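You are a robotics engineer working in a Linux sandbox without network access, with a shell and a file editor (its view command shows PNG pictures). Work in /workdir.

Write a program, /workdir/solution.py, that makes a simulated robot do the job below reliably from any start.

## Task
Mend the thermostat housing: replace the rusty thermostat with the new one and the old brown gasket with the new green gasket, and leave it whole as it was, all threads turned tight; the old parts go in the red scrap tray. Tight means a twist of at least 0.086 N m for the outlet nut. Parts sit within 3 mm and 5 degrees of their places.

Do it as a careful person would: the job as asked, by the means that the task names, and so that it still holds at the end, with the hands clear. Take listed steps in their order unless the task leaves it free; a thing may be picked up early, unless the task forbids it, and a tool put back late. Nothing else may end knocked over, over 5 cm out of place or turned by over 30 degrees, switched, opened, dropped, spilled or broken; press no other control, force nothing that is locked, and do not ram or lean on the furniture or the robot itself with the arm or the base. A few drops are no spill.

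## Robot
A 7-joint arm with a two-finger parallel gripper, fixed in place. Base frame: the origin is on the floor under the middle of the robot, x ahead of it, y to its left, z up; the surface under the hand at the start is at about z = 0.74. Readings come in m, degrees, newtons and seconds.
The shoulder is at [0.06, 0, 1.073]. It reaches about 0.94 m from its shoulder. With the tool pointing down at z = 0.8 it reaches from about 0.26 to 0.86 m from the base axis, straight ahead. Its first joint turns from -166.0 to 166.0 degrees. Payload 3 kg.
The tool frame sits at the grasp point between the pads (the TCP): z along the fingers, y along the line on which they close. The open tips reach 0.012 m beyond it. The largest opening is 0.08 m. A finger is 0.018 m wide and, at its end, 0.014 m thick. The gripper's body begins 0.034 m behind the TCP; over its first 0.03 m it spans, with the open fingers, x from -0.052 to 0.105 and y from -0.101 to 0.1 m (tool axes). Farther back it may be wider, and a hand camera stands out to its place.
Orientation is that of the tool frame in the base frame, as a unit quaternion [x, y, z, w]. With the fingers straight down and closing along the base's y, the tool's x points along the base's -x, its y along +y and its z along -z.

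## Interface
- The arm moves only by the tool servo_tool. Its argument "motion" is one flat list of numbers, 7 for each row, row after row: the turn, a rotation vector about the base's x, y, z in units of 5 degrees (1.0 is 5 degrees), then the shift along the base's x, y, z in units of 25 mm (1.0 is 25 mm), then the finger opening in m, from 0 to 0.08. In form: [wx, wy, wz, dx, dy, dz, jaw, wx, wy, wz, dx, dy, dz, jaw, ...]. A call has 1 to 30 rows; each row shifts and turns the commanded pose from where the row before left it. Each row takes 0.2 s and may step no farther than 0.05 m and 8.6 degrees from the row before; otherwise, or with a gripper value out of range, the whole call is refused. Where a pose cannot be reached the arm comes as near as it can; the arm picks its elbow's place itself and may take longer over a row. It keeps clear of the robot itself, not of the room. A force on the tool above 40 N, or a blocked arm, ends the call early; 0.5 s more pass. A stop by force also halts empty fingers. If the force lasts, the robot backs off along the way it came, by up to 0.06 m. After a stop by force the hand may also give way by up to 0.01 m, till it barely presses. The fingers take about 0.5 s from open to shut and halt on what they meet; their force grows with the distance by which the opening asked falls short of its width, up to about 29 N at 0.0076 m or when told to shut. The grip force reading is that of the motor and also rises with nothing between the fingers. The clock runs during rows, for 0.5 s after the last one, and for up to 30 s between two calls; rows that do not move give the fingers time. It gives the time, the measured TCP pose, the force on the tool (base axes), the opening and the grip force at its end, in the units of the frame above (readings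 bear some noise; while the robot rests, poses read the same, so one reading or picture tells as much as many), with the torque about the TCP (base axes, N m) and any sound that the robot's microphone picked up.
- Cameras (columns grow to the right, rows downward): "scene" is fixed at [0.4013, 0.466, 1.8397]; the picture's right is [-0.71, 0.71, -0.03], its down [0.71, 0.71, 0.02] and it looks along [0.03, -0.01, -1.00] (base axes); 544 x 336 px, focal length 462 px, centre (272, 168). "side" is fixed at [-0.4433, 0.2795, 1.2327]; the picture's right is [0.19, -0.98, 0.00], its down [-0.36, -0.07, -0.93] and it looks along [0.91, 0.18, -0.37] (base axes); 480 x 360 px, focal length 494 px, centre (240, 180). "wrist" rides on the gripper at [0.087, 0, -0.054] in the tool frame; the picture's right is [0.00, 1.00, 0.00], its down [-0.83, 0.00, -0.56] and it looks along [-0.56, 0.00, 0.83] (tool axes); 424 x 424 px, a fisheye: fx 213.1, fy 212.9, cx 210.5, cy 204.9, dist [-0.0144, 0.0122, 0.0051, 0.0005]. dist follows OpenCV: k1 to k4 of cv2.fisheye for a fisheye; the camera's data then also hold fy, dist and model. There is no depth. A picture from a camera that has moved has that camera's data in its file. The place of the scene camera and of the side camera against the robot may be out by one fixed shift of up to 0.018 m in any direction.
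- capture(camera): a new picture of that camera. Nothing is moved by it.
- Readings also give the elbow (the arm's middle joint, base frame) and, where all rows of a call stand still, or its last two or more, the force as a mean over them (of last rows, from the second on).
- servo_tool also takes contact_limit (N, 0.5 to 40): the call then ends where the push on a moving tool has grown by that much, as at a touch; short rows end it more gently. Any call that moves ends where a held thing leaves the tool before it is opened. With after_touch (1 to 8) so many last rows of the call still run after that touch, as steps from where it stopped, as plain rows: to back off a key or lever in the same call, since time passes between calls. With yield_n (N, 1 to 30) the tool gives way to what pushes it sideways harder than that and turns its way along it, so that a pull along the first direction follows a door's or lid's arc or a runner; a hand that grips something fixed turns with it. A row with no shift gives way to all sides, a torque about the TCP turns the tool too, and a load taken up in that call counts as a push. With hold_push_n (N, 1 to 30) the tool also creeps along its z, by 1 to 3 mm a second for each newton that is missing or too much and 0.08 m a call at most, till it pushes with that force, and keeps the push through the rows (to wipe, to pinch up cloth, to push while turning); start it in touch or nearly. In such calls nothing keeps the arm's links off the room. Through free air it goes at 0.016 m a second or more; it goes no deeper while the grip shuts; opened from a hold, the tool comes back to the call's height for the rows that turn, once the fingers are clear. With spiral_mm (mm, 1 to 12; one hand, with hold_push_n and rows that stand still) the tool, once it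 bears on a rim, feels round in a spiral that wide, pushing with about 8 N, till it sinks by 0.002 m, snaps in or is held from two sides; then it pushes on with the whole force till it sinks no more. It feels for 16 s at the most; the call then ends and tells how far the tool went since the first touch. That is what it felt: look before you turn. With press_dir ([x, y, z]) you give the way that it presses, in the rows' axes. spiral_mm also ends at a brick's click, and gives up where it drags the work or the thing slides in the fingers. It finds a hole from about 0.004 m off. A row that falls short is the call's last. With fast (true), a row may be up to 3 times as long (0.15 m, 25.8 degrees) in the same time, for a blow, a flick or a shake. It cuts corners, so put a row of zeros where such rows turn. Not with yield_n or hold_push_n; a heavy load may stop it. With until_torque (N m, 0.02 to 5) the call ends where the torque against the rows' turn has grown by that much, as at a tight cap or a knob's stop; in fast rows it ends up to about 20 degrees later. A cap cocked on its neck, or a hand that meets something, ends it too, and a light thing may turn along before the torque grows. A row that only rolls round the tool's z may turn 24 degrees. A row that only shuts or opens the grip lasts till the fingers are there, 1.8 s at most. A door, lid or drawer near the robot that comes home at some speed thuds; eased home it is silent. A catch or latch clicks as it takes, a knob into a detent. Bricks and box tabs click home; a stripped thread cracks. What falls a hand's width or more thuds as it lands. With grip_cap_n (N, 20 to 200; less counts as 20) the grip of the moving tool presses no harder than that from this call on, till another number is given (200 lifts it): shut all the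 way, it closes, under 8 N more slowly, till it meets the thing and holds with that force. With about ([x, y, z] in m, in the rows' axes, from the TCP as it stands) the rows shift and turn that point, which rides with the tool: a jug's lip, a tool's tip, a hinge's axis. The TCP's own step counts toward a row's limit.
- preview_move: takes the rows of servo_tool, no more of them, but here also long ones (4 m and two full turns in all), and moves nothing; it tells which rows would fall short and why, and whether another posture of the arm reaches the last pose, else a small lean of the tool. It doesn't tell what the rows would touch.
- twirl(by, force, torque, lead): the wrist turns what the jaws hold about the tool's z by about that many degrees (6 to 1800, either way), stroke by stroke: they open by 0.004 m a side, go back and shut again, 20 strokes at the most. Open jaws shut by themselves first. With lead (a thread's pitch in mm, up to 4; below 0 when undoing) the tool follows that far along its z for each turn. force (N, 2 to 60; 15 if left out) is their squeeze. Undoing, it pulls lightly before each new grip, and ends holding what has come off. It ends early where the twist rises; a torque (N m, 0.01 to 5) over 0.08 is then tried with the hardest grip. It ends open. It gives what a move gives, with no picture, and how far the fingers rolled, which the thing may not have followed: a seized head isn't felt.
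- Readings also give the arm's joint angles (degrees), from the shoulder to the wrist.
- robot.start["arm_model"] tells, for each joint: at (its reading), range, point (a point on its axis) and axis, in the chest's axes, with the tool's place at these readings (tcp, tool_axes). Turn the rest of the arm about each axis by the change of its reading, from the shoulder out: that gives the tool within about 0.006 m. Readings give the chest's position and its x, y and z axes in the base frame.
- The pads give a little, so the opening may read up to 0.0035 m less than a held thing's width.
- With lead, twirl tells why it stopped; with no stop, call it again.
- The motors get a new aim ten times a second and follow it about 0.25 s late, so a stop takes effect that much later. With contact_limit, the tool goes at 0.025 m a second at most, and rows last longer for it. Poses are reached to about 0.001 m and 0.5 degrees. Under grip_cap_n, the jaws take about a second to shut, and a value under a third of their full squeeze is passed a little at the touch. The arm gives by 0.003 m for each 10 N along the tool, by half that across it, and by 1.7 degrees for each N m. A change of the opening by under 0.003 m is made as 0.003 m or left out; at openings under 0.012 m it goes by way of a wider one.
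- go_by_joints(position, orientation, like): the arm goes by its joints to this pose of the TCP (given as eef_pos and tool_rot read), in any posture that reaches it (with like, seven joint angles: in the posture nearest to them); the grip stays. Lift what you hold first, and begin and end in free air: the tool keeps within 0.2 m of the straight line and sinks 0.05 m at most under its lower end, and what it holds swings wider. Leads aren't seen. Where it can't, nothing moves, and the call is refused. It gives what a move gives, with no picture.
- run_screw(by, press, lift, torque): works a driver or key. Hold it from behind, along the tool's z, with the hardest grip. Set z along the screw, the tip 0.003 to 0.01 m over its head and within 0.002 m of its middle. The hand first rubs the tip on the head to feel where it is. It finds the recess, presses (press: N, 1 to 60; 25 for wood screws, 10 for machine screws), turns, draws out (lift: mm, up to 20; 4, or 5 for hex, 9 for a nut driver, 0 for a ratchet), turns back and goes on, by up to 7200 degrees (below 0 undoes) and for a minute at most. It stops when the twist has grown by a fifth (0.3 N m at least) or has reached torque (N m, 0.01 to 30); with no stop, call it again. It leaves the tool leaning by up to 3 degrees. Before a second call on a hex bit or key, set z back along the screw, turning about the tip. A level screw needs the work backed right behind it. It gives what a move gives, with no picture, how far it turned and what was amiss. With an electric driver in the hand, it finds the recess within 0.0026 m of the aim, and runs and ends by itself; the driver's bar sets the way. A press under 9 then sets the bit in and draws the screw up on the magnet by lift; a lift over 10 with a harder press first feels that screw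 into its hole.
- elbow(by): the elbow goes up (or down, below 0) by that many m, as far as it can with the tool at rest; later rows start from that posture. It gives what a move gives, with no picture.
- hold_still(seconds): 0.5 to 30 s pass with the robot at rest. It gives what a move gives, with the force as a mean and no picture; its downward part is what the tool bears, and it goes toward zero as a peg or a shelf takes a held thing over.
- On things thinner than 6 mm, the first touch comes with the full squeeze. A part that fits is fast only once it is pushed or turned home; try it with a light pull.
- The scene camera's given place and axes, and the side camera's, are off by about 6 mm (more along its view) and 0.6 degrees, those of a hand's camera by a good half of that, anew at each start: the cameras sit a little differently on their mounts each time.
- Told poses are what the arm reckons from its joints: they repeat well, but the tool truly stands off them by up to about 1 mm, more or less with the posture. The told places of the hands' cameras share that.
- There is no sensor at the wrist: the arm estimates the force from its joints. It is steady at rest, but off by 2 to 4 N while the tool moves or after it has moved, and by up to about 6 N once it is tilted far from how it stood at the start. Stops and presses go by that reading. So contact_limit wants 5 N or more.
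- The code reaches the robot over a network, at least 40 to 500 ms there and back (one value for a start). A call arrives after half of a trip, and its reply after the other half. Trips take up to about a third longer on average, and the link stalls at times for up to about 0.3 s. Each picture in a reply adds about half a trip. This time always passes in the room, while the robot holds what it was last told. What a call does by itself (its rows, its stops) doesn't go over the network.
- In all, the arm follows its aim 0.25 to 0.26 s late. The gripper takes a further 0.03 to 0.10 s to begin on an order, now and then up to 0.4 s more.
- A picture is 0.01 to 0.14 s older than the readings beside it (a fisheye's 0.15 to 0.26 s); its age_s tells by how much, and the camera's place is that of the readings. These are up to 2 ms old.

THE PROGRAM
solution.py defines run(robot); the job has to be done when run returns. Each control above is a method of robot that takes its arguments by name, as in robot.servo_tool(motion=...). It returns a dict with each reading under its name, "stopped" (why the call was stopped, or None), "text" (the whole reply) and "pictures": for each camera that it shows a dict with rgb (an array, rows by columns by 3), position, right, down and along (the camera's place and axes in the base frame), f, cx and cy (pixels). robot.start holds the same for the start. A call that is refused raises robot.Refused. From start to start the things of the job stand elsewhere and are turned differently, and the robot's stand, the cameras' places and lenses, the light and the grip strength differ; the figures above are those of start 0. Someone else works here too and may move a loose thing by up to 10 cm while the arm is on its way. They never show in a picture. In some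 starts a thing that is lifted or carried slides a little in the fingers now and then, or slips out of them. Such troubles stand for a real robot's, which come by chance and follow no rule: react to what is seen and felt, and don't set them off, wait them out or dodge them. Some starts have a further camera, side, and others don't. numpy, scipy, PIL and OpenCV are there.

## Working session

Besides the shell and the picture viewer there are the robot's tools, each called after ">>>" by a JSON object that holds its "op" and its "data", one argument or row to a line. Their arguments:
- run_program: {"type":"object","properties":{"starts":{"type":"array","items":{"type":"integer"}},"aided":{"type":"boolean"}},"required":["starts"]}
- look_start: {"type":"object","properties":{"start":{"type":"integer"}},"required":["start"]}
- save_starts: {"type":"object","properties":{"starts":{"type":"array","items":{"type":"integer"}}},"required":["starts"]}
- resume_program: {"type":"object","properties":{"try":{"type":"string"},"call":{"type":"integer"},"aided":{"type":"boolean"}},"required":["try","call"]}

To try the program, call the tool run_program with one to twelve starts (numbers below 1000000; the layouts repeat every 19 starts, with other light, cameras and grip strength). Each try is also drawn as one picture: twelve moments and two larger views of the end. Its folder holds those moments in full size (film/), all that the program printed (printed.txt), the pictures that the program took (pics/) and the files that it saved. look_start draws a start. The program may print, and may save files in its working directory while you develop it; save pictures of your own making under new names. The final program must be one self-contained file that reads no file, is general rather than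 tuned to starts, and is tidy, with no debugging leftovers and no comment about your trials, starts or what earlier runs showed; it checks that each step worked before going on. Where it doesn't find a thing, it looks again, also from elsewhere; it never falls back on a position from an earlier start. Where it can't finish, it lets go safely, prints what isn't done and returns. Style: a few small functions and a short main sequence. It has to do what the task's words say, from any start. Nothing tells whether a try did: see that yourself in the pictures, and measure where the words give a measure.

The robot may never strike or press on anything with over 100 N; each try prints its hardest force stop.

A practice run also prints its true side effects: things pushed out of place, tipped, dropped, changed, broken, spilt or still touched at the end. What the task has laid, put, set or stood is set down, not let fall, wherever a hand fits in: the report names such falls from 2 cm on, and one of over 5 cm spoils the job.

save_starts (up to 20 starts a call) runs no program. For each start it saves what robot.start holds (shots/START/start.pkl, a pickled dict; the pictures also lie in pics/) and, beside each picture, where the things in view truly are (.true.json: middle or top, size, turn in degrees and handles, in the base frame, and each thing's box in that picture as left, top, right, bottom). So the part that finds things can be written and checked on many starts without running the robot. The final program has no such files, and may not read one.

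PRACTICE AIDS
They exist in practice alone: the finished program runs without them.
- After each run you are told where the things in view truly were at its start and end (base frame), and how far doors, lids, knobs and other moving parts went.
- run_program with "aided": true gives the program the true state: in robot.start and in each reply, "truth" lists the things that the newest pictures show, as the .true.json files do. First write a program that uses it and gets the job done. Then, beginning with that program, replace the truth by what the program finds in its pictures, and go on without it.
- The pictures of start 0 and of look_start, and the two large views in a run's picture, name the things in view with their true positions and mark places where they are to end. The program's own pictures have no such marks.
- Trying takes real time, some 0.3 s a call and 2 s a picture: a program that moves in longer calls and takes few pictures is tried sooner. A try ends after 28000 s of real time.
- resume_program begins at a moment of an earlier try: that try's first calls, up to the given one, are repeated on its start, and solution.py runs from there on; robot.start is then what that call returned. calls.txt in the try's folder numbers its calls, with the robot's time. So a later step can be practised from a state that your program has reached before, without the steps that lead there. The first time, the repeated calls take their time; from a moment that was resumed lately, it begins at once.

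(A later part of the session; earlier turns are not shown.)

```bash
cd /workdir; cat src/e_bench.py
```

```text
# ---------------------------------------------------------------- the bench

def surface_points(solid, spacing):
    """Points along the lines between a body's corners."""
    points = [solid.points]
    for start, end in itertools.combinations(solid.points, 2):
        points.append(np.linspace(start, end, int(np.linalg.norm(end - start) / spacing) + 2))
    points = np.vstack(points)
    points = points[solid.distance(points) > -0.5 * MM]
    return points[np.unique(np.round(points / (spacing / 2)), axis=0, return_index=True)[1]]


SKIN = {solid: surface_points(solid, min(solid.radius / 6, 0.03 if solid is HAND[-1] else 0.012))
        for solid in HAND + FINGER}


def distance(bodies, others):
    """The least distance between two sets of placed solids, up to 0.03 m."""
    least = 0.03
    if bodies and others:
        ours, theirs = [np.array([(*apply(pose, body.middle), body.radius) for body, pose in group])
                        for group in (bodies, others)]
        gaps = np.linalg.norm(ours[:, None, :3] - theirs[:, :3], axis=2) - ours[:, 3:] - theirs[:, 3]
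        for i, j in np.argwhere(gaps < least):
            (one, here), (other, there) = bodies[i], others[j]
            across = inverse(there) @ here
            least = min(least, other.distance(apply(across, SKIN.get(one, one.points))).min(),
                        one.distance(apply(inverse(across), other.points)).min())
    return least


def lowest(bodies):
    return min(apply(pose, body.points)[:, 2].min() for body, pose in bodies)


def placed(thing, pose):
    return [(solid, pose) for solid in thing.bulk]


# Where the hand stands for pictures of the whole bench, as x, y and yaw against the housing.
STATIONS = [[(-0.07, 0, 0), (-0.05, 0.22, 0), (-0.05, -0.25, 0)], [(0, -0.15, 120), (0, 0.1, 150), (0, 0.1, -70)],
            [(-0.2, -0.2, 0), (-0.2, 0, 0), (-0.2, 0.2, 0)]]


class Bench:
    """What is known of the bench: where each thing was last seen, what the hand holds, and how its camera sits."""

    GRID = 0.005

    def __init__(self, robot):
        self.arm = Arm(robot)
        self.mount = np.zeros(6)
        self.table = 0.74
        self.places = {}
        self.load = None
        self.failed = []
        self.corner, self.bare = None, None

    @property
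    def housing(self):
        return self.places[HOUSING]

    def seat(self, part):
        return self.housing @ SEATS[part]

    def seated(self, part):
        """Whether the part was last seen in its place on the housing."""
        if part not in self.places:
            return False
        off = inverse(self.seat(part)) @ self.places[part]
        turned = wrap(bearing(off[:3, 0]), part.period)
        return np.linalg.norm(off[:3, 3]) < 0.003 and tilt(off) < 4 and abs(turned) < 5

    def bodies(self, *but):
        return [body for thing, pose in self.places.items() if thing not in but for body in placed(thing, pose)]

    def room(self, hand, gap, *but):
        """How much room the hand has in that pose. The fingers need less than its body, so theirs counts fourfold."""
        body, tips, others = [(solid, hand) for solid in HAND], fingers(hand, gap, FINGER), self.bodies(*but)
        if lowest(tips) < self.table + 0.5 * MM:
            return 0.0
        return min(distance(body, others), lowest(body) - self.table, 4 * distance(tips, others))

    def passes(self, hand):
        """Whether the hand and its load can move through that pose well clear of everything."""
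        part, _, grip = self.load or (None, None, None)
        bodies = [(solid, hand) for solid in HAND] + fingers(hand, self.arm.held_width or self.arm.jaw, FINGER)
        others = self.bodies(part)
        if part:
            bodies += placed(part, hand @ grip)
        elif HOUSING in self.places and not self.seated(OUTLET):
            others += placed(OUTLET, raised(self.seat(OUTLET), 0.005))
        return min(distance(bodies, others), lowest(bodies) - self.table) > (0.025 if part else 0.018)

    def travel(self, goal):
        """Go to the goal through the air: a load no higher than it need be, the empty hand over all loose things."""
        arm = self.arm
        arm.unwind(self.table + 0.36)
        path = [arm.within_reach(pose) for pose in arm.between(arm.aim, goal, 0.02, 7.5)]
        low = min(arm.aim[2, 3], goal[2, 3])
        if not self.load and np.linalg.norm((goal - arm.aim)[:2, 3]) > 0.03:
            low = max(low, self.table + 0.11)
        bend = BEND_BACK if self.load and min(arm.posture(hand)[1] for hand in (arm.aim, goal)) < BEND else BEND
        columns = [[raised(pose, z - pose[2, 3]) for z in np.arange(low, self.table + 0.3, 0.005)] for pose in path]
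        heights = np.array([next((hand[2, 3] for hand in column if arm.posture(hand)[1] > bend and self.passes(hand)),
                                 self.table + 0.3) for column in columns])
        heights = ndimage.maximum_filter1d(heights, 3)
        heights[0], heights[-1] = max(heights[0], arm.aim[2, 3]), max(heights[-1], goal[2, 3])
        heights = np.minimum(np.maximum.accumulate(heights), np.maximum.accumulate(heights[::-1])[::-1])
        for i in [*range(1, len(path)), *range(len(path) - 1, 0, -1)]:
            heights[i - 1:i + 1] = np.maximum(heights[i - 1:i + 1], heights[i - 1:i + 1].max() - 0.02)
        stops = [arm.within_reach(raised(pose, z - pose[2, 3])) for pose, z in zip(path, heights)] + [goal]
        arm.run([row for stop in stops for row in arm.rows(stop, turn=8.4)])

    def look(self, hand=None):
        if hand is not None:
            self.travel(hand)
        return View(self.arm.picture(), self.mount, self.arm.pose, self.arm.gap)

    def overview(self, point, yaw, height=0.3):
        """A picture from high over a point, or from as near to it as the arm comes."""
        out = unit((point - self.arm.shoulder) * [1, 1, 0])
        for back in np.r_[np.arange(0, 0.4, 0.02), -np.arange(0, 0.2, 0.02)]:
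            hand = hand_at([*(point - back * out)[:2], self.table + height], yaw)
            if self.arm.strain(hand) < np.inf and self.passes(hand):
                return self.look(hand)
        return self.look()

    def overviews(self, stations):
        yaw = bearing(self.housing[:3, 0])
        return [self.overview(apply(self.housing, (x, y, 0)), yaw + turn) for x, y, turn in stations]

    def cells(self, points):
        """The indices of points in the map of the bare table."""
        index = np.rint((np.asarray(points)[..., :2] - self.corner) / self.GRID).astype(int)
        return tuple(np.moveaxis(index.clip(0, len(self.bare) - 1), -1, 0))

    def map_table(self, views):
        """Note where any of the views shows bare table."""
        self.corner = self.housing[:2, 3] - 0.7
        steps = np.arange(0, 1.4, self.GRID)
        points = np.array([(*(self.corner + step), self.table) for step in itertools.product(steps, steps)])
        bare = np.zeros(len(points), bool)
        for view in views:
            pixels = view.project(points)
            shown = view.shows(pixels)
            bare[shown] |= view.mask(is_table)[tuple(np.rint(pixels[shown]).astype(int).T[::-1])]
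        patches = ndimage.label(ndimage.binary_opening(bare.reshape(len(steps), -1), iterations=2))[0]
        self.bare = patches == np.bincount(patches[patches > 0]).argmax()

    def find_leaflet(self):
        """The leaflet's foot is a long straight edge behind the housing, with bare table before it and beside it."""
        span = np.linspace(-0.2, 0.2, 21)
        before = [(-0.008, y, 0) for y in span] + [(x, y, 0) for x in (0.01, 0.02, 0.03) for y in (-0.22, 0.22)]
        behind = [(x, y, 0) for x in (0.008, 0.04) for y in span]
        shifts = apply(self.housing, box(range(70, 400, 5), range(-400, 400, 10), [0]))
        most = 0.6
        for yaw in bearing(self.housing[:3, 0]) + np.arange(-44, 45, 2):
            clear, covered = [self.bare[self.cells(shifts[:, None] + apply(frame(yaw=yaw), points))].mean(axis=1)
                              for points in (before, behind)]
            score = clear - covered - 0.3 * np.linalg.norm(shifts - self.housing[:3, 3], axis=1) + 0.1
            if score.max() > most:
                most, self.places[LEAFLET] = score.max(), frame(shifts[score.argmax()], yaw)

    def free_spots(self, part, near, space):
        """Points on the bare table with about that much space round them, each with a cost, the best first."""
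        spots = apply(self.housing, box(range(-300, 160, 20), range(-440, 450, 20), [0]))
        spaces = self.GRID * ndimage.distance_transform_edt(self.bare)[self.cells(spots)]
        for thing, pose in self.places.items():
            if thing is not part and thing is not LEAFLET:
                rim = apply(pose, thing.points)[:, :2]
                keep_off = 0.03 if thing in (NEW_GASKET, NEW_THERMOSTAT) else 0.0
                spaces = np.minimum(spaces, cKDTree(rim).query(spots[:, :2])[0] - keep_off)
        costs = np.linalg.norm(spots - near, axis=1) + 5 * (space - spaces).clip(0)
        costs += 5 * (np.abs(np.linalg.norm((spots - self.arm.shoulder)[:, :2], axis=1) - 0.59) - 0.13).clip(0)
        return [(costs[i] - costs.min(), spots[i]) for i in costs.argsort()[:12] if spaces[i] > part.radius + 0.01]

    def sightings(self, thing, views, last=None, within=9.0, hunches=()):
        """The poses in which the views may show the thing, as (match, pose), the best first."""
        screens = self.bodies(thing)
        starts = [*hunches] if last is None else [last]
        if thing in SEATS:
            starts.append(self.seat(thing))
        yaw = 0.0 if last is None else bearing(last[:3, 0])
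        for view in views:
            for pixel in blobs(thing, view, self.table, screens):
                for level in self.levels(view, pixel, screens):
                    point = view.on_level(pixel, level)
                    if np.hypot(*point[:2]) < 1.1 and (last is None or apart(frame(point), last) < within):
                        starts += guesses(thing, view, pixel, level, yaw)
        found = []
        for start in starts:
            showing = [view for view in views if view.shows(view.project(apply(start, [thing.middle])))[0]]
            if not showing:
                continue
            rise, lean = (1, 1) if len(showing) == 1 else (5, 8 if tilt(start) > 5 else 3)
            if thing in (TRAY, REST):
                rise = lean = 0
            match, pose = track(thing.marks, start, showing, (8, 8, rise, lean, lean, 8), screens, (7, 4, 2, 2))
            match *= coloured(thing, pose, showing)
            if thing.foot(pose) > self.table - 0.008 and not self.mistaken(thing, pose, showing):
                found.append((match + 0.03 * (start is last) - 0.05 * (len(views) - len(showing)), pose))
        return sorted(found, key=lambda entry: -entry[0])

    def mistaken(self, thing, pose, views):
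        """Whether that sighting is rather of something like the thing, or of the thing turned over.

        The casting is as grey as the outlet. The outlet's bore and the caps halfway up the casting are as dark as
        a nut. The new thermostat's ring looks the same from both sides, but its brass valve does not show from below.
        """
        if thing is OUTLET:
            return distance(placed(OUTLET, pose), placed(HOUSING, self.housing)) < -0.006
        middle = apply(pose, thing.middle)
        if thing in NUTS.values() and 0.03 < middle[2] - self.table < 0.068:
            return True
        below = [view for view in views if unit(view.pose[:3, 3] - middle) @ pose[:3, 2] < -0.25]
        if thing is NEW_THERMOSTAT and any(colour_share(view, is_brass, pose, thing.bulk[:1]) > 0.03 for view in below):
            return True
        return any(np.hypot(*(apply(self.places[twin], twin.middle) - middle)[:2]) < 0.012
                   for twin in TWINS.get(thing, ()) if twin in self.places)

    def levels(self, view, pixel, screens):
        """The heights on which something seen at this pixel may rest: the table, or what stands in the way."""
        point = view.on_level(pixel, self.table)[None]
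        leaflet = placed(LEAFLET, self.places[LEAFLET]) if LEAFLET in self.places else []
        if view.blocked(point, leaflet + view.fingers)[0] < 0.93:
            return []
        rise = (view.pose[2, 3] - self.table) * max(1 - view.blocked(point, screens)[0], 0)
        return [self.table, self.table + rise] if rise > 0.006 else [self.table + rise]

    def propped(self, thing, views, near):
        """Guesses at how a gasket may lean or hang on something near that point."""
        rusty = placed(OLD_THERMOSTAT, self.places[OLD_THERMOSTAT])[:1] if OLD_THERMOSTAT in self.places else []
        masks = [ndimage.binary_opening(view.mask(thing.colour) & ~view.covered(rusty), np.ones((3, 3)))
                 for view in views]
        return askew(*stencil(thing), views, masks, [*near[:2], self.table + 0.05], [0.12, 0.12, 0.05])

    def viewpoints(self, thing, pose):
        """Two poses of the hand from which its camera sees the thing from near by and from different sides."""
        middle, top = apply(pose, thing.middle), apply(pose, thing.points)[:, 2].max()
        low, crown = max(top, self.table + 0.065), [*middle[:2], top] + box((-6, 6), (-6, 6), [0])
        out = middle - self.arm.shoulder
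        options = []
        for turn in range(-90, 181, 30):
            offsets = itertools.product((0.03, 0.05, 0.08, 0.12, 0.16), (0, 0.04, 0.08, 0.14))
            for cost, lift, back in sorted((z + x * (2.5 if abs(turn) > 30 else 0.6), z, x) for z, x in offsets):
                hand = hand_at([*(middle[:2] - back * unit(out[:2])), low + lift], bearing(out) + turn)
                if self.arm.strain(hand) < np.inf and self.passes(hand):
                    eye = apply(hand, (0.087, 0, -0.054))
                    hidden = any(body.entry(apply(inverse(at), eye), apply(inverse(at), crown)).min() < 0.9
                                 for body, at in self.bodies(thing) + fingers(hand, self.arm.jaw, FINGER))
                    options.append((cost + 0.2 * hidden + 2e-4 * abs(turn - self.arm.twist(self.arm.aim)), turn, hand))
                    break
        if not options:
            return []
        first = min(options, key=lambda option: option[0])
        second = min(options, key=lambda option: option[0] + 2e-3 * max(90 - abs(option[1] - first[1]), 0))
        return [first[2], second[2]]

    def inspect(self, thing, pose, trust=0.0):
        """Look at the thing closely from two sides and follow it if it has moved. None if it is not about there.

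        Right at the given pose its match may fall short by `trust`.
        """
        for bonus in (trust, 0, 0):
            self.places[thing] = pose
            views = [self.look(hand) for hand in self.viewpoints(thing, pose)]
            match, seen = (self.sightings(thing, views, pose, 0.06) + [(0, pose)])[0]
            if thing in LOOK_ALIKES and match > thing.sure - 0.2:
                others = [track(thing.shape, seen @ other, views, (1, 1, 2, 3, 3, 10), self.bodies(thing), (4, 2, 2))
                          for other in LOOK_ALIKES[thing]]
                better, seen = max(others, key=lambda entry: entry[0] - 0.02 * (tilt(entry[1]) > 90))
                match = max(match, better * coloured(thing, seen, views))
            if match + bonus * (apart(seen, pose) < 0.006) > thing.sure and apart(seen, pose) < 0.04:
                self.places[thing] = self.squared(thing, seen, pose)
                return self.places[thing]
            if match > thing.sure:
                pose = seen
                continue
            match, pose = (self.sightings(thing, views[-1:], pose, 0.2) + [(0, pose)])[0]
            if match < thing.sure - 0.1:
                break
        del self.places[thing]
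        return None

    def squared(self, thing, pose, last):
        """Of the thing's look-alike turns take that nearest the last, and set it level if it stands so."""
        middle, plate = apply(pose, thing.middle), apply(self.housing, PLATE.points)[:, 2].max()
        over_plate = PLATE.distance(apply(inverse(self.housing), [[*middle[:2], plate]]))[0] < MM
        if thing in NUTS.values() and over_plate:
            pose = thing.resting(pose, max(thing.foot(pose), plate))
        yaw = bearing(pose[:3, 0])
        like = bearing(last[:3, 0]) + wrap(yaw - bearing(last[:3, 0]), thing.period)
        if tilt(pose) > min(LEANS, 0.2 / thing.radius):
            return pose @ frame(yaw=like - yaw) if tilt(pose) < LEANS else pose
        level = frame((0, 0, self.table if abs(pose[2, 3] - self.table) < 0.003 else pose[2, 3]), like)
        level[:2, 3] = (middle - apply(level, thing.middle))[:2]
        return level

    def find(self, thing):
        """The thing's pose: where it was last, or else where a search finds it."""
        if thing not in self.places:
            return self.search(thing, self.housing[:3, 3])
        last = self.places[thing]
        self.arm.move(jaw=0.08 if self.room(self.arm.aim, 0.08) > 0.02 else None)
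        pose = self.inspect(thing, last, 0.15)
        return self.search(thing, last[:3, 3]) if pose is None else pose

    def search(self, thing, near):
        """Look for the thing from above, first round a point and then all over the bench."""
        yaws = bearing(near - self.arm.shoulder) + np.array([0, 120, -70])
        for stations in [None, *STATIONS]:
            views = self.overviews(stations) if stations else [self.overview(near, yaw, 0.2) for yaw in yaws]
            tried, hunches = [], self.propped(thing, views, near) if thing in GASKETS else []
            for match, guess in self.sightings(thing, views, hunches=hunches):
                if match > thing.sure - 0.15 and len(tried) < 3 and all(apart(guess, other) > 0.03 for other in tried):
                    tried.append(guess)
                    if self.inspect(thing, guess, np.clip(match - thing.sure, 0, 0.12)) is not None:
                        return self.places[thing]
        raise Stuck(f'the {thing.name} was not found')


def find_housing(bench):
    """Find the blue plate in the first pictures, or else by a sweep, and confirm it from above."""
    arm = bench.arm
    views = [View(picture) for picture in arm.robot.start['pictures'].values()]
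    hints = [hint for view in views for hint in bench.sightings(ASSEMBLY, [view])]
    points = [pose[:3, 3] for match, pose in sorted(hints, key=lambda hint: -hint[0])[:2] if match > 0.35]
    for point in points + [0.65 * heading(yaw) for yaw in (45, 0, 90, -45, -90)]:
        out = bearing(point - arm.shoulder)
        for match, pose in bench.sightings(ASSEMBLY, [bench.overview(point - 0.07 * heading(out), out)])[:1]:
            if match > 0.45:
                out = bearing(pose[:3, 3] - arm.shoulder)
                return frame([*pose[:2, 3], bench.table], out + wrap(bearing(pose[:3, 0]) - out, 180))
    raise Stuck('the housing was not found')


def calibrate(bench, views):
    """Find the housing's pose and the camera's true place on the hand together, from the plate, nuts, neck and pads."""
    start = bench.housing
    marks = [(HOUSING.shape, np.eye(4), HOUSING), (OUTLET.shape[1:], SEATS[OUTLET], OUTLET),
             *[(part.shape, SEATS[part], part) for part in NUTS.values()]]
    sights = []
    for i, view in enumerate(views):
        def camera(numbers, view=view):
            return inverse(view.mounted(numbers[6:12]))

        def housing(numbers, i=i):
            return nudged(start, numbers[:6] + np.r_[numbers[12 + 3 * i:15 + 3 * i], 0, 0, 0])

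        sights += [(view, shape, lambda x, at=at, camera=camera, housing=housing: camera(x) @ housing(x) @ at,
                    view.fingers + bench.bodies(thing)) for shape, at, thing in marks]
        sights += [(view, pad, lambda x, at=at, camera=camera: camera(x) @ at, [])
                   for pad, at in fingers(view.hand, view.gap, [PAD])]
    spread = [0.01, 0.01, 0.002, 0, 0, 3] + [0.0035] * 3 + [0.35] * 3 + [0.2 * MM] * 3 * len(views)
    numbers, match = fit_edges(sights, spread, (14, 9, 5, 3, 2, 2))
    if match < 0.5:
        raise Stuck('the housing does not look as it should')
    bench.mount = numbers[6:12]
    for view in views:
        view.pose = view.mounted(bench.mount)
    return nudged(start, numbers[:6])


def survey(bench):
    """Find the housing exactly, the other things roughly, and where the table is bare."""
    def note(housing):
        bench.places[HOUSING], bench.table = housing, housing[2, 3]
        bench.places.update({part: bench.seat(part) for part in (OLD_THERMOSTAT, OLD_GASKET, OUTLET, *NUTS.values())})

    bench.places.clear()
    note(find_housing(bench))
    bench.arm.move(jaw=0.03)
    wide = bench.overviews(STATIONS[0])
    bench.map_table(wide)
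    bench.find_leaflet()
    close = [bench.look(bench.housing @ hand_at((0, y, 0.19), yaw, pitch))
             for y, yaw, pitch in ((0.03, -75, -10), (0, 0, 0), (-0.03, 90, -15), (0, 165, 0))]
    note(calibrate(bench, close + wide))
    bench.map_table(wide + close)
    bench.find_leaflet()
    for thing in (TRAY, REST, NEW_GASKET, NEW_THERMOSTAT):
        for match, pose in bench.sightings(thing, wide)[:1]:
            if match > thing.sure - 0.15:
                bench.places[thing] = bench.squared(thing, pose, pose)
    for thing in (TRAY, NEW_GASKET, NEW_THERMOSTAT):
        if thing not in bench.places:
            bench.find(thing)
    return True
```

```bash
cd /workdir; cat src/f_job.py
```

```text
# ---------------------------------------------------------------- picking and placing

class Hold:
    """A way to hold a part, in mm: the point between the fingertips and how high they stay over its foot.

    `turns` are the hand's yaws against the part; without them the part is round there and may lie in any way.
    At a cost, the hand may be off them by one of the `skews`.
    """

    bend, slack, depth = BEND, 0.003, 0.006

    def __init__(self, point, floor, opening, width, turns=None, skews=(0,)):
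        self.point, self.turns, self.skews = MM * np.array(point, float), turns, skews
        self.floor, self.opening, self.width = MM * floor, MM * opening, MM * width

    def hand(self, point, turn, pitch):
        """The hand round that point, with the part's foot at height zero."""
        hand = hand_at(point, turn, pitch) @ frame((0, 0, self.depth - 0.012))
        return raised(hand, max(self.floor - apply(hand, box((-9, 9), [0], [12]))[:, 2].min(), 0))

    def hands(self, part, pose):
        """The poses in which the hand can hold the part where it is, each with a cost."""
        foot = frame((0, 0, part.foot(pose)))
        if self.turns and tilt(pose) < (45 if self is TAB else LEANS):
            base, turns = pose, self.turns
        elif self.turns is None and LEANS < tilt(pose) < 180 - LEANS:
            base, turns = foot, bearing(pose[:3, 2]) + np.array([0, 180])
        elif self.turns is None and (tilt(pose) > LEANS or self is RIM):
            base, turns = foot, range(0, 360, 30)
        else:
            return []
        point = apply(inverse(base) @ pose, self.point)
        return [(0.002 * abs(pitch) + 0.015 * abs(skew), base @ self.hand(point, turn + skew, pitch))
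                for turn, skew, pitch in itertools.product(turns, self.skews, PITCHES)]


class Pinch(Hold):
    """A rough hold for a part however it lies: across a line in the part, square to one, or any way without them."""

    bend, slack = BEND_BACK, 0.007

    def __init__(self, point, floor, opening, width, along=(0, 0, 0), across=None, depth=6):
        super().__init__(point, floor, opening, width)
        self.along, self.across, self.depth = along, across, MM * depth

    def hands(self, part, pose):
        line = pose[:3, :3] @ self.along if self.across is None else np.cross(pose[:3, :3] @ self.across, UP)
        if self.across is not None and np.linalg.norm(line) < 0.8:
            return []
        ways = [(bearing(line) + turn, skew) for turn in (0, 180) for skew in SKEWS]
        if np.hypot(*line[:2]) < 0.5:
            ways = [(turn, 0) for turn in range(0, 360, 15)]
        foot = part.foot(pose)
        point = apply(pose, self.point) - foot * UP
        return [(0.002 * abs(pitch) + 0.015 * abs(skew) + 40 * abs(off),
                 raised(self.hand(point + off * heading(turn + skew), turn + skew, pitch), foot))
                for (turn, skew), pitch, off in itertools.product(ways, PITCHES, (0, -0.004, 0.004, -0.007, 0.007))]


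class Faces(Hold):
    """A hold for a gasket that stands steeply: by its faces, near its upper edge."""

    bend = BEND_BACK

    def hands(self, part, pose):
        normal, (points, signs) = pose[:3, 2], stencil(part)
        if abs(normal[2]) > 0.77:
            return []
        down, ring = unit(normal * normal[2] - UP), apply(pose, points[(signs > 0) & (points[:, 0] > -0.025)])
        upper = ring[np.abs(ring @ down - (apply(pose, part.points) @ down).min() - 0.016) < 0.01]
        bases = [np.r_[np.c_[np.cross(way, down), way, down, point], [[0, 0, 0, 1]]]
                 for way in (normal, -normal) for point in upper]
        return [(0.002 * abs(pitch), base @ frame(pitch=pitch) @ frame((0, 0, -0.004)))
                for base in bases for pitch in PITCHES]


PITCHES = (0, -15, 11, 17, -23, 23, 30, 38, 45, 50)
SKEWS = (0, -10, 10, -20, 20)
SHIFTS = [np.zeros(3)] * 2 + [0.7 * MM * heading(turn) for turn in (0, 180, 90, 270)]
TAB = Hold((-55.6, 0, 10.5), 4.5, 18, 2.4, (90, -90), SKEWS)
TAB_SIDES = Pinch((-52, 0, 6), 2, 32, 17.4, across=(0, 1, 0))
FACES = Faces((0, 0, 0), 0, 30, 2.4)
WALLS = [Pinch(30.3 * heading(turn) + 1.5 * UP, 0.6, 24, 11.4, across=heading(turn), depth=depth)
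         for depth in (6, 1.5) for turn in (0, 28, -28, 150, -150)]
BRIDGE, RIM = Hold((0, 0, 44), 38, 30, 11.5, (0, 180)), Hold((0, 0, 29), 2, 68, 53, None, SKEWS)
FLATS = Hold((0, 0, 9), 4, 24, 12.4, range(0, 360, 60), (0, -15, 15, 30))
COLLAR = Hold((0, 0, 3), 1.6, 26, 16, None, SKEWS)
NECK, LYING_NECK = Hold((0, 0, 51), 40, 55, 34, range(0, 360, 30)), Hold((0, 0, 52), 2, 55, 34)
HOLDS = {OLD_GASKET: [TAB, TAB_SIDES], NEW_GASKET: [TAB], OLD_THERMOSTAT: [RIM, BRIDGE], NEW_THERMOSTAT: [BRIDGE, RIM],
         OUTLET: [NECK, LYING_NECK], **dict.fromkeys(NUTS.values(), [FLATS, COLLAR])}
PINCHES = {**dict.fromkeys(GASKETS, [TAB_SIDES, FACES, *WALLS]),
           **dict.fromkeys((OLD_THERMOSTAT, NEW_THERMOSTAT), [Pinch((0, 0, 28), 2, 70, 47)]),
           **dict.fromkeys(NUTS.values(), [Pinch((0, 0, 5), 1.6, 24, 14)]),
           OUTLET: [Pinch((0, 0, 52), 2, 55, 34, (0, 0, 1))]}


def cheapest(options, price):
    """The option with the least price, as (price, ...), or None. Each starts with a lower bound, and these rise."""
    choice, least = None, np.inf
    for option in options:
        if option[0] >= least - 0.02:
            break
        cost = price(*option)
        if cost < least:
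            choice, least = (cost, *option[1:]), cost
    return choice


def awkwardness(bench, hand, hold, part):
    """The cost of a pose of the hand: small where it has room, endless where it has none or is out of reach."""
    strain, room = bench.arm.strain(hand, hold.bend), 1.0
    for height in (0, 0.025, 0.05):
        if strain == np.inf or room < 0.003:
            return np.inf
        room = min(room, bench.room(raised(hand, height), hold.opening, part))
    return np.inf if room < 0.003 else strain + 15 * max(0.015 - room, 0) + 60 * max(0.008 - room, 0)


def plan_put(bench, part, hold, grip, goal):
    """The best of a goal's poses of the hand, as (cost, hand). For any grip, a goal gives them by rising cost."""
    return cheapest(goal(grip), lambda cost, hand: cost + awkwardness(bench, hand, hold, part))


def plan_pick(bench, part, goal, holds):
    """The best way to take the part so that it can be put at the goal, as (cost, hand, hold, cost of the hold)."""
    pose, options = bench.places[part], []
    for rank, hold in enumerate(holds[part]):
        for cost, hand in hold.hands(part, pose):
            cost += 0.1 * rank + 0.1 * (hold is NECK) * (1 - abs(hand[:3, 1] @ pose[:3, 1]))
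            cost += bench.arm.strain(hand, hold.bend) + 0.5 * (hold is TAB_SIDES)
            cost += sum(apart(hand, other) < 0.012 and np.abs(hand - other).max() < 0.2 for other in bench.failed)
            if cost < np.inf and tilt(hand) > 128:
                options.append((cost + next(iter(goal(inverse(hand) @ pose)), [np.inf])[0], hand, hold, cost))

    def price(_, hand, hold, cost):
        if distance([(solid, hand) for solid in HAND], placed(part, pose)) < 0.003:
            return np.inf
        cost += awkwardness(bench, hand, hold, part)
        plan = plan_put(bench, part, hold, inverse(hand) @ pose, goal) if cost < np.inf else None
        return cost + plan[0] if plan else np.inf

    return cheapest(sorted(options, key=lambda option: option[0]), price)


def on_seat(bench, part):
    turns = (0, 180) if part is NEW_THERMOSTAT else (0,)
    return lambda grip: [(0, bench.seat(part) @ frame(yaw=turn) @ inverse(grip)) for turn in turns]


def on_spots(part, spots, fits=lambda pose: True):
    """The goal of setting a part down on one of the (cost, point) spots: upright, or else leaning across the arm."""
    leans = [frame(pitch=pitch) for pitch in PITCHES]
    if part in GASKETS:
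        leans += [frame(pitch=65), frame(pitch=80), *[frame(yaw=90, pitch=roll, spin=-90) for roll in (40, -40)]]
    hands = np.array([hand_at((0, 0, 0), yaw) @ lean for yaw in range(0, 360, 30) for lean in leans])
    tips = (box((-9, 9), [0], [12]) @ hands[:, 2, :3].T).min(axis=0)
    points = np.reshape([point for _, point in spots], (-1, 3))
    base = np.add.outer([0.001 * (180 - tilt(hand)) for hand in hands], [cost for cost, _ in spots])

    def goal(grip):
        poses = hands @ grip
        upright = np.abs(poses[:, 2, 2:3]) if part is OLD_GASKET else poses[:, 2, 2:3]
        costs = base + 0.57 * np.arccos(upright.clip(-1, 1)) + 0.3 * np.abs(poses[:, :2, 2] @ unit(points[:, :2]).T)
        for i, j in zip(*np.unravel_index(costs.argsort(axis=None), costs.shape)):
            under = apply(poses[i], part.middle * [1, 1, 0.5])
            shift = points[j] - [*under[:2], min(part.foot(poses[i]), tips[i] - 0.0025)]
            if fits(moved(poses[i], shift)):
                yield costs[i, j], moved(hands[i], shift)
    return goal


def aside(bench, part):
    """The goal of setting a part down where there is room round it; the new thermostat rather in its rest."""
    near = apply(bench.housing, (-0.15, 3 * SEATS[part][1, 3], 0))
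    if part in (NEW_GASKET, NEW_THERMOSTAT):
        near = bench.places[part][:3, 3]
    on_table = on_spots(part, bench.free_spots(part, near, max(0.07 + part.radius, 0.12)))
    if part is not NEW_THERMOSTAT or REST not in bench.places:
        return on_table
    in_rest = on_spots(part, [(0, bench.places[REST][:3, 3] + 0.014 * UP)], lambda pose: tilt(pose) < 22)
    return lambda grip: itertools.chain(in_rest(grip), ((cost + 1, hand) for cost, hand in on_table(grip)))


def lies_in_tray(bench, part, pose, margin=0.0):
    inside = np.abs(apply(inverse(bench.places[TRAY]) @ pose, part.points)[:, :2]) < np.array([0.077, 0.107]) - margin
    return inside.all() and part.foot(pose) < bench.table + 0.015


def in_tray(bench, part):
    """The goal of setting an old part down in its own half of the tray, clear of the walls and of the other one."""
    tray, others = bench.places[TRAY], bench.bodies(part, TRAY)
    spots = []
    for x, y in itertools.product(np.linspace(-0.036, 0.036, 5), np.linspace(-0.066, 0.066, 7)):
        spot = apply(tray, (x, y, 0.004))
        crowding = max(0.015 - distance(placed(part, frame(spot)), others), 0)
        spots.append((20 * crowding + 2 * abs(y - (0.044 if part is OLD_GASKET else -0.055)) + 0.3 * abs(x), spot))
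    return on_spots(part, spots, lambda pose: lies_in_tray(bench, part, pose, 0.012))


def in_hand(bench, spread=(0.5, 0.5, 6, 1, 2, 1)):
    """See how the part sits in the fingers; it may have sunk, swung or spun between them. Returns the view."""
    part, hold, grip = bench.load
    view = bench.look()
    pose, screens = view.hand @ grip, bench.bodies(part)
    reaches = (12, 7, 4, 2, 2) if spread[2] > 2 else (4, 2, 2)
    match, seen = track(part.shape, pose, [view], spread, screens, reaches, view.hand)
    if match < 0.5:
        starts = [raised(view.hand @ frame(pitch=swing) @ frame(yaw=spin) @ grip, -sunk * MM)
                  for sunk, swing, spin in itertools.product((0, 6, 12), range(-36, 37, 12), (0, -15, 15))]
        better, other = best(track(part.shape, start, [view], (3, 0.5, 4, 1, 6, 8), screens, (10, 5, 3, 2), view.hand)
                             for start in starts)
        match, seen = best([(match, seen), (better - 0.1, other)])
    if match > 0.3:
        bench.load = part, hold, inverse(view.hand) @ seen
    return view


def grasp(bench, part, hold, pose):
    """Shut the fingers on a part that is at this pose."""
    arm = bench.arm
    arm.move(jaw=0.0)
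    if abs(arm.gap - hold.width) > 0.0008 + 0.2 * hold.width:
        arm.release(hold.opening)
        raise Mishap(f'the fingers missed the {part.name}')
    arm.held_width, bench.load = arm.gap, (part, hold, inverse(arm.pose) @ pose)


def reach_down(bench, hand, hold, part):
    """Bring the open fingers down round a part, feeling for anything in their way."""
    arm = bench.arm
    arm.move(jaw=hold.opening)
    over = apply(bench.places[part], part.points)[:, 2].max() + 0.02 - hand[2, 3]
    bench.travel(raised(hand, over))
    arm.settle()
    if arm.touch(hand, 0.003) and apart(arm.pose, hand) > hold.slack:
        raise Mishap(f'the fingers met something on their way to the {part.name}')
    arm.settle()


def pick(bench, part, hand, hold):
    """Take hold of the part and lift it. A pose of the hand in which that fails is shunned from then on."""
    pose = bench.places[part]
    bench.failed.append(hand)
    reach_down(bench, hand, hold, part)
    grasp(bench, part, hold, pose)
    in_hand(bench, (1, 1, 0.3, 0.5, 0.5, 2))
    below = [gasket for gasket in GASKETS if bench.seated(gasket)]
    if part is OUTLET and below and apart(pose, bench.seat(OUTLET)) < 0.008:
        shed(bench, below[0])
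    else:
        lift(bench, part, pose)
    bench.failed.pop()


def lift(bench, part, pose):
    """Lift the held part. A gasket that leans on the housing is also drawn out from under the flange."""
    arm, away = bench.arm, 0.03 * heading(bearing((pose - bench.housing)[:3, 3]))
    leaning = part in GASKETS and LEANS < tilt(pose) < 180 - LEANS and apart(pose, bench.housing) < 0.13
    if leaning:
        arm.touch(moved(arm.aim, away + 0.003 * UP), 0.004)
    arm.move(raised(arm.aim, 0.028), step=0.005)
    if leaning:
        arm.touch(moved(arm.aim, away), 0.004)


def stays_behind(bench, gasket, height, seconds):
    """Hold the outlet so high over its seat for a while, and see whether the gasket then lies on the housing."""
    arm, seat = bench.arm, bench.seat(OUTLET)
    arm.touch(raised(arm.aim, height + (seat - arm.aim @ bench.load[2])[2, 3]), 0.003)
    arm.wait(seconds)
    view = in_hand(bench)
    outlet = view.hand @ bench.load[2]
    screens = bench.bodies(gasket, OUTLET) + placed(OUTLET, outlet)
    down, up = [track(gasket.shape, raised(bench.seat(gasket), z), [view], [1] * 6, screens, (4, 2, 2))[0]
                for z in (0, (outlet - seat)[2, 3])]
    return down > up + 0.08


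def shed(bench, gasket):
    """Lift the outlet off the studs, but keep it low as long as the gasket is seen to cling to it."""
    for seconds in (2, 10, 20, 20, 30, 30):
        if stays_behind(bench, gasket, 0.012, seconds) and stays_behind(bench, gasket, 0.042, 0.5):
            return


def hover(bench, goal):
    """Carry the part over its goal, planning anew if it has shifted in the fingers. Returns the pose it is to get."""
    for _ in range(4):
        part, hold, grip = bench.load
        plan = plan_put(bench, part, hold, grip, goal)
        if plan is None:
            raise Mishap(f'there is no room to set the {part.name} down')
        over = next((z for z in np.arange(0.02, 0.15, 0.004) if bench.passes(raised(plan[1], z))), 0.06)
        bench.travel(raised(plan[1], over))
        view = in_hand(bench)
        if np.abs(bench.load[2] - grip).max() < 0.06 and apart(bench.load[2], grip) < 0.008:
            break
    target = plan[1] @ grip
    if part is NEW_GASKET:
        screens = placed(part, view.hand @ bench.load[2])
        match, housing = track(HOUSING.shape, bench.housing, [view], (1, 1, 0, 0, 0, 0.3), screens, (3, 2, 2))
        target = housing @ inverse(bench.housing) @ target if match > 0.6 else target
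    return target


def lower(bench, goal, shift):
    """Carry the part to its goal, so far shifted, and lower it till it touches. Returns how high it then stands."""
    arm, part, target = bench.arm, bench.load[0], moved(hover(bench, goal), shift)
    hand, others = target @ inverse(bench.load[2]), bench.bodies(part)
    free = next(z for z in np.arange(0.006, 0.5, 0.002) if distance(placed(part, raised(target, z)), others) > 0.005)
    if not arm.touch(raised(hand, free), 0.004):
        arm.settle()
        arm.touch(raised(hand, -0.003))
    if arm.pose[2, 3] - hand[2, 3] > 0.0025:
        in_hand(bench)
    return (arm.pose @ bench.load[2] - target)[2, 3]


def let_go(bench):
    part, hold, grip = bench.load
    bench.places[part], bench.load = bench.arm.pose @ grip, None
    bench.arm.release(hold.opening)
    hand = bench.arm.aim
    bench.arm.move(moved(hand, 0.035 * (UP if abs(hand[2, 1]) < 0.3 else -hand[:3, 2])), step=0.012)


def put(bench, goal, within):
    """Set the held part down at the goal; where it stops too high, lift it and try again a little to the side."""
    for shift in SHIFTS:
        if lower(bench, goal, shift) < within:
            return let_go(bench)
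        bench.arm.move(raised(bench.arm.aim, 0.012), step=0.004)
    raise Mishap(f'the {bench.load[0].name} does not go down into its place')


def take(bench, part, goal):
    """Pick the part up so that it can go to the goal. If no grip allows that, set it aside and return False."""
    for way, holds in ((None, HOLDS), (aside, HOLDS), (aside, PINCHES)):
        goal = way(bench, part) if way else goal
        plan = plan_pick(bench, part, goal, holds)
        if plan is not None:
            pick(bench, part, *plan[1:3])
            if way:
                put(bench, goal, 0.012)
            return way is None
    raise Stuck(f'the {part.name} lies where the hand cannot take it')


def back_off(bench, height):
    """Let go and lift the hand to that height over the table."""
    arm = bench.arm
    arm.release(min(max(arm.jaw, arm.gap + 0.01), 0.08))
    arm.move(raised(arm.aim, max(bench.table + height - arm.aim[2, 3], 0.02)), step=0.02)


def recover(bench):
    """After a mishap: stand a part that is still held aside, or back off and search for one that was lost."""
    arm = bench.arm
    if arm.held_width:
        return put(bench, aside(bench, bench.load[0]), 0.012)
    lost, _, grip = bench.load or (None, None, np.eye(4))
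    last, bench.load = arm.pose @ grip, None
    bench.places.pop(lost, None)
    with contextlib.suppress(Mishap):
        back_off(bench, 0.2)
    if lost:
        arm.move(jaw=0.08)
        bench.places[lost] = bench.squared(lost, bench.search(lost, last[:3, 3]), last)


def persist(bench, name, step, *arguments):
    """Repeat a step until it reports that its work is done, recovering from any mishap."""
    trouble = None
    for _ in range(12):
        try:
            if trouble:
                recover(bench)
            trouble = None
            if step(bench, *arguments):
                return
        except Mishap as mishap:
            print(f'While trying to {name}: {mishap}.')
            trouble = mishap
    raise Stuck(trouble or 'it failed again and again')


# ---------------------------------------------------------------- the nuts

THREAD = 1.25 * MM / 6  # a nut's travel in one stroke of 60 degrees
NUT_LEANS = {1: 11, -1: -15}  # the hand's pitch at each nut, in degrees
STROKES = 37  # about so many strokes lie between the start of the thread and the seat


def nut_hand(bench, side, turn, strokes):
    """The hand round a nut that is so many strokes above its seat. It leans outward, clear of the outlet's neck."""
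    return raised(bench.seat(NUTS[side]), strokes * THREAD) @ FLATS.hand(FLATS.point, 90 + turn, NUT_LEANS[side])


def stroke(bench, side, way, strokes, stops=(1,)):
    """Shut the fingers on the nut and turn it by 60 degrees, up (way 1) or down (way -1) its thread.

    Returns the gaps between the fingers at those shares of the stroke.
    """
    arm = bench.arm
    rows, gaps = arm.correction() + arm.rows(jaw=0.0), []
    for share in stops:
        rows += arm.rows(nut_hand(bench, side, way * (60 * share - 30), strokes + way * share), turn=20)
        arm.run(rows, fast=True)
        rows, gaps = [], gaps + [arm.gap]
        if arm.gap < FLATS.width / 2:
            raise Mishap('the nut is not on its stud')
    return gaps


def regrip(bench, side, way, strokes):
    arm = bench.arm
    arm.run(arm.rows(jaw=FLATS.opening) + arm.rows(nut_hand(bench, side, -30 * way, strokes), turn=20), fast=True)


def comes_off(bench):
    """Pull lightly on the nut. If it is still on its thread, ease off again."""
    arm = bench.arm
    start, height = arm.aim, arm.pose[2, 3]
    arm.move(raised(start, 0.005))
    if arm.pose[2, 3] - height > 0.0028:
        return True
    arm.move(start)
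    return False


def unscrew(bench, side, strokes):
    """Turn a nut off its stud and keep hold of it."""
    nut = NUTS[side]
    reach_down(bench, nut_hand(bench, side, -30, strokes), FLATS, nut)
    for count in range(strokes, STROKES + 15):
        stroke(bench, side, 1, min(count, STROKES - 1))
        height = min(count + 1, STROKES)
        bench.places[nut] = raised(bench.seat(nut), height * THREAD)
        if count >= STROKES - 6 and comes_off(bench):
            grip = inverse(nut_hand(bench, side, 30, 0)) @ bench.seat(nut) @ frame(yaw=120)
            bench.arm.held_width, bench.load = FLATS.width, (nut, FLATS, grip)
            return bench.arm.move(raised(bench.arm.aim, 0.015), step=0.005)
        regrip(bench, side, 1, min(height, STROKES - 1))
    raise Mishap('the nut does not come off')


def on_stud(bench, side):
    """The goal of holding a nut on the tip of its stud, with the hand ready to turn it down."""
    ready = nut_hand(bench, side, 30, STROKES)

    def goal(grip):
        tip = raised(bench.seat(NUTS[side]), STROKES * THREAD)
        hands = [tip @ frame(yaw=turn) @ inverse(grip) for turn in range(0, 360, 60)]
        offs = [np.abs(hand - ready)[:3, :3].max() for hand in hands]
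        return [(2 * off, hand) for off, hand in zip(offs, hands) if off < 0.15]
    return goal


def start_thread(bench, side):
    """Press the held nut on the stud's tip and turn it till a pull no longer lifts it."""
    arm = bench.arm
    for shift in SHIFTS:
        if lower(bench, on_stud(bench, side), shift) < 0.0025:
            axis = frame(apply(arm.aim @ bench.load[2], (0, 0, 0)))
            start = raised(arm.pose, -0.0015)
            hands = [axis @ frame(yaw=-turn) @ inverse(axis) @ start for turn in range(0, 61, 6)]
            arm.run([row for hand in hands for row in arm.rows(hand)])
            arm.move(raised(arm.aim, 0.0015))
            if not comes_off(bench):
                bench.places[NUTS[side]], bench.load, arm.held_width = arm.pose @ bench.load[2], None, 0.0
                return
        arm.move(raised(arm.aim, 0.012), step=0.004)
    raise Mishap('the nut does not take its thread')


def run_down(bench, side, strokes):
    """Turn a nut down till, in two strokes running, it stands fast and its corners wedge the fingers apart."""
    flats, wedged = FLATS.width, 0
    for count in range(strokes, -15, -1):
        regrip(bench, side, -1, max(count, 1))
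        gaps = stroke(bench, side, -1, max(count, 1), (0.5, 1))
        bench.places[NUTS[side]] = raised(bench.seat(NUTS[side]), max(count - 1, 0) * THREAD)
        flats = min(flats, *gaps)
        wedged = wedged + 1 if max(gaps) > flats + 0.0008 else 0
        if wedged == 2:
            bench.arm.release(FLATS.opening)
            return bench.arm.move(raised(bench.arm.aim, 0.03), step=0.012)
    raise Mishap('the nut does not come tight')


def strokes_up(bench, side):
    """How many strokes above its seat the nut is seen on its stud; None if it is elsewhere."""
    at = apply(inverse(bench.seat(NUTS[side])), bench.find(NUTS[side])[:3, 3])
    if np.linalg.norm(at[:2]) > 0.004 or at[2] > 0.012 or tilt(bench.places[NUTS[side]]) > LEANS:
        return None
    return 0 if at[2] < 0.0015 else min(int(at[2] / THREAD), STROKES - 1)


# ---------------------------------------------------------------- the steps
# Each looks first, returns True if its work is done, and otherwise has a go at it.

def take_off_nut(bench, side):
    strokes = strokes_up(bench, side)
    if strokes is None:
        return off_housing(bench, NUTS[side])
    unscrew(bench, side, strokes)
    put(bench, aside(bench, NUTS[side]), 0.012)


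def off_housing(bench, part):
    pose = bench.places[part]
    if part.foot(pose) < bench.table + 0.05:
        return True
    goal = aside(bench, part)
    if take(bench, part, goal):
        put(bench, goal, 0.012)


def take_off_outlet(bench):
    bench.find(OUTLET)
    return off_housing(bench, OUTLET)


def scrap(bench, part):
    bench.find(TRAY)
    if lies_in_tray(bench, part, bench.find(part), -0.013):
        return True
    goal = in_tray(bench, part)
    if take(bench, part, goal):
        put(bench, goal, 0.012)


def take_out(bench, part):
    """Scrap an old part. If it is seen on the table but cannot be taken there, it gets another try at the end."""
    try:
        return scrap(bench, part)
    except Stuck:
        if part not in bench.places or part.foot(bench.places[part]) > bench.table + 0.03:
            raise
        return True


def fit(bench, part):
    bench.find(part)
    if bench.seated(part):
        return True
    if take(bench, part, on_seat(bench, part)):
        put(bench, on_seat(bench, part), 0.003)


def fit_nut(bench, side):
    strokes = strokes_up(bench, side)
    if strokes is not None:
        reach_down(bench, nut_hand(bench, side, 30, strokes), FLATS, NUTS[side])
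    elif take(bench, NUTS[side], on_stud(bench, side)):
        start_thread(bench, side)
        strokes = STROKES - 1
    else:
        return False
    run_down(bench, side, strokes)
    strokes = strokes_up(bench, side)
    if strokes is not None and strokes >= 12:
        unscrew(bench, side, strokes)
        put(bench, aside(bench, NUTS[side]), 0.012)
    return strokes is not None and strokes < 12


STEPS = [('look the bench over', survey),
         ('take off the left nut', take_off_nut, 1), ('take off the right nut', take_off_nut, -1),
         ('take off the water outlet', take_off_outlet),
         ('take out the old gasket', take_out, OLD_GASKET), ('take out the rusty thermostat', take_out, OLD_THERMOSTAT),
         ('fit the new thermostat', fit, NEW_THERMOSTAT), ('fit the new gasket', fit, NEW_GASKET),
         ('fit the water outlet', fit, OUTLET),
         ('fit and tighten the left nut', fit_nut, 1), ('fit and tighten the right nut', fit_nut, -1),
         ('leave the old gasket in the tray', scrap, OLD_GASKET),
         ('leave the rusty thermostat in the tray', scrap, OLD_THERMOSTAT)]


def set_down(bench):
    """Lower the held part right where it is, till it is on the table or on some thing."""
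    arm, (part, _, grip) = bench.arm, bench.load
    for _ in range(15):
        held = placed(part, arm.pose @ grip)
        if min(distance(held, bench.bodies(part)), lowest(held) - bench.table) < 0.005:
            return
        arm.touch(raised(arm.aim, bench.table - lowest(held)), 0.004)


def withdraw(bench):
    """Set down what the hand still holds, aside or else right where it is, and lift the hand clear."""
    carry_on = contextlib.suppress(Mishap, Stuck, bench.arm.robot.Refused)
    for way in (recover, set_down):
        with carry_on:
            if bench.arm.held_width:
                way(bench)
    with carry_on:
        back_off(bench, 0.25)


def run(robot):
    bench, steps = Bench(robot), list(STEPS)
    try:
        while steps:
            persist(bench, *steps[0])
            steps.pop(0)
        print('The thermostat and the gasket are replaced, both nuts are tight and the old parts lie in the tray.')
    except (Stuck, Mishap, robot.Refused) as trouble:
        print(f'Stopped: {trouble}. Not done:', '; '.join(step[0] for step in steps))
    withdraw(bench)
```

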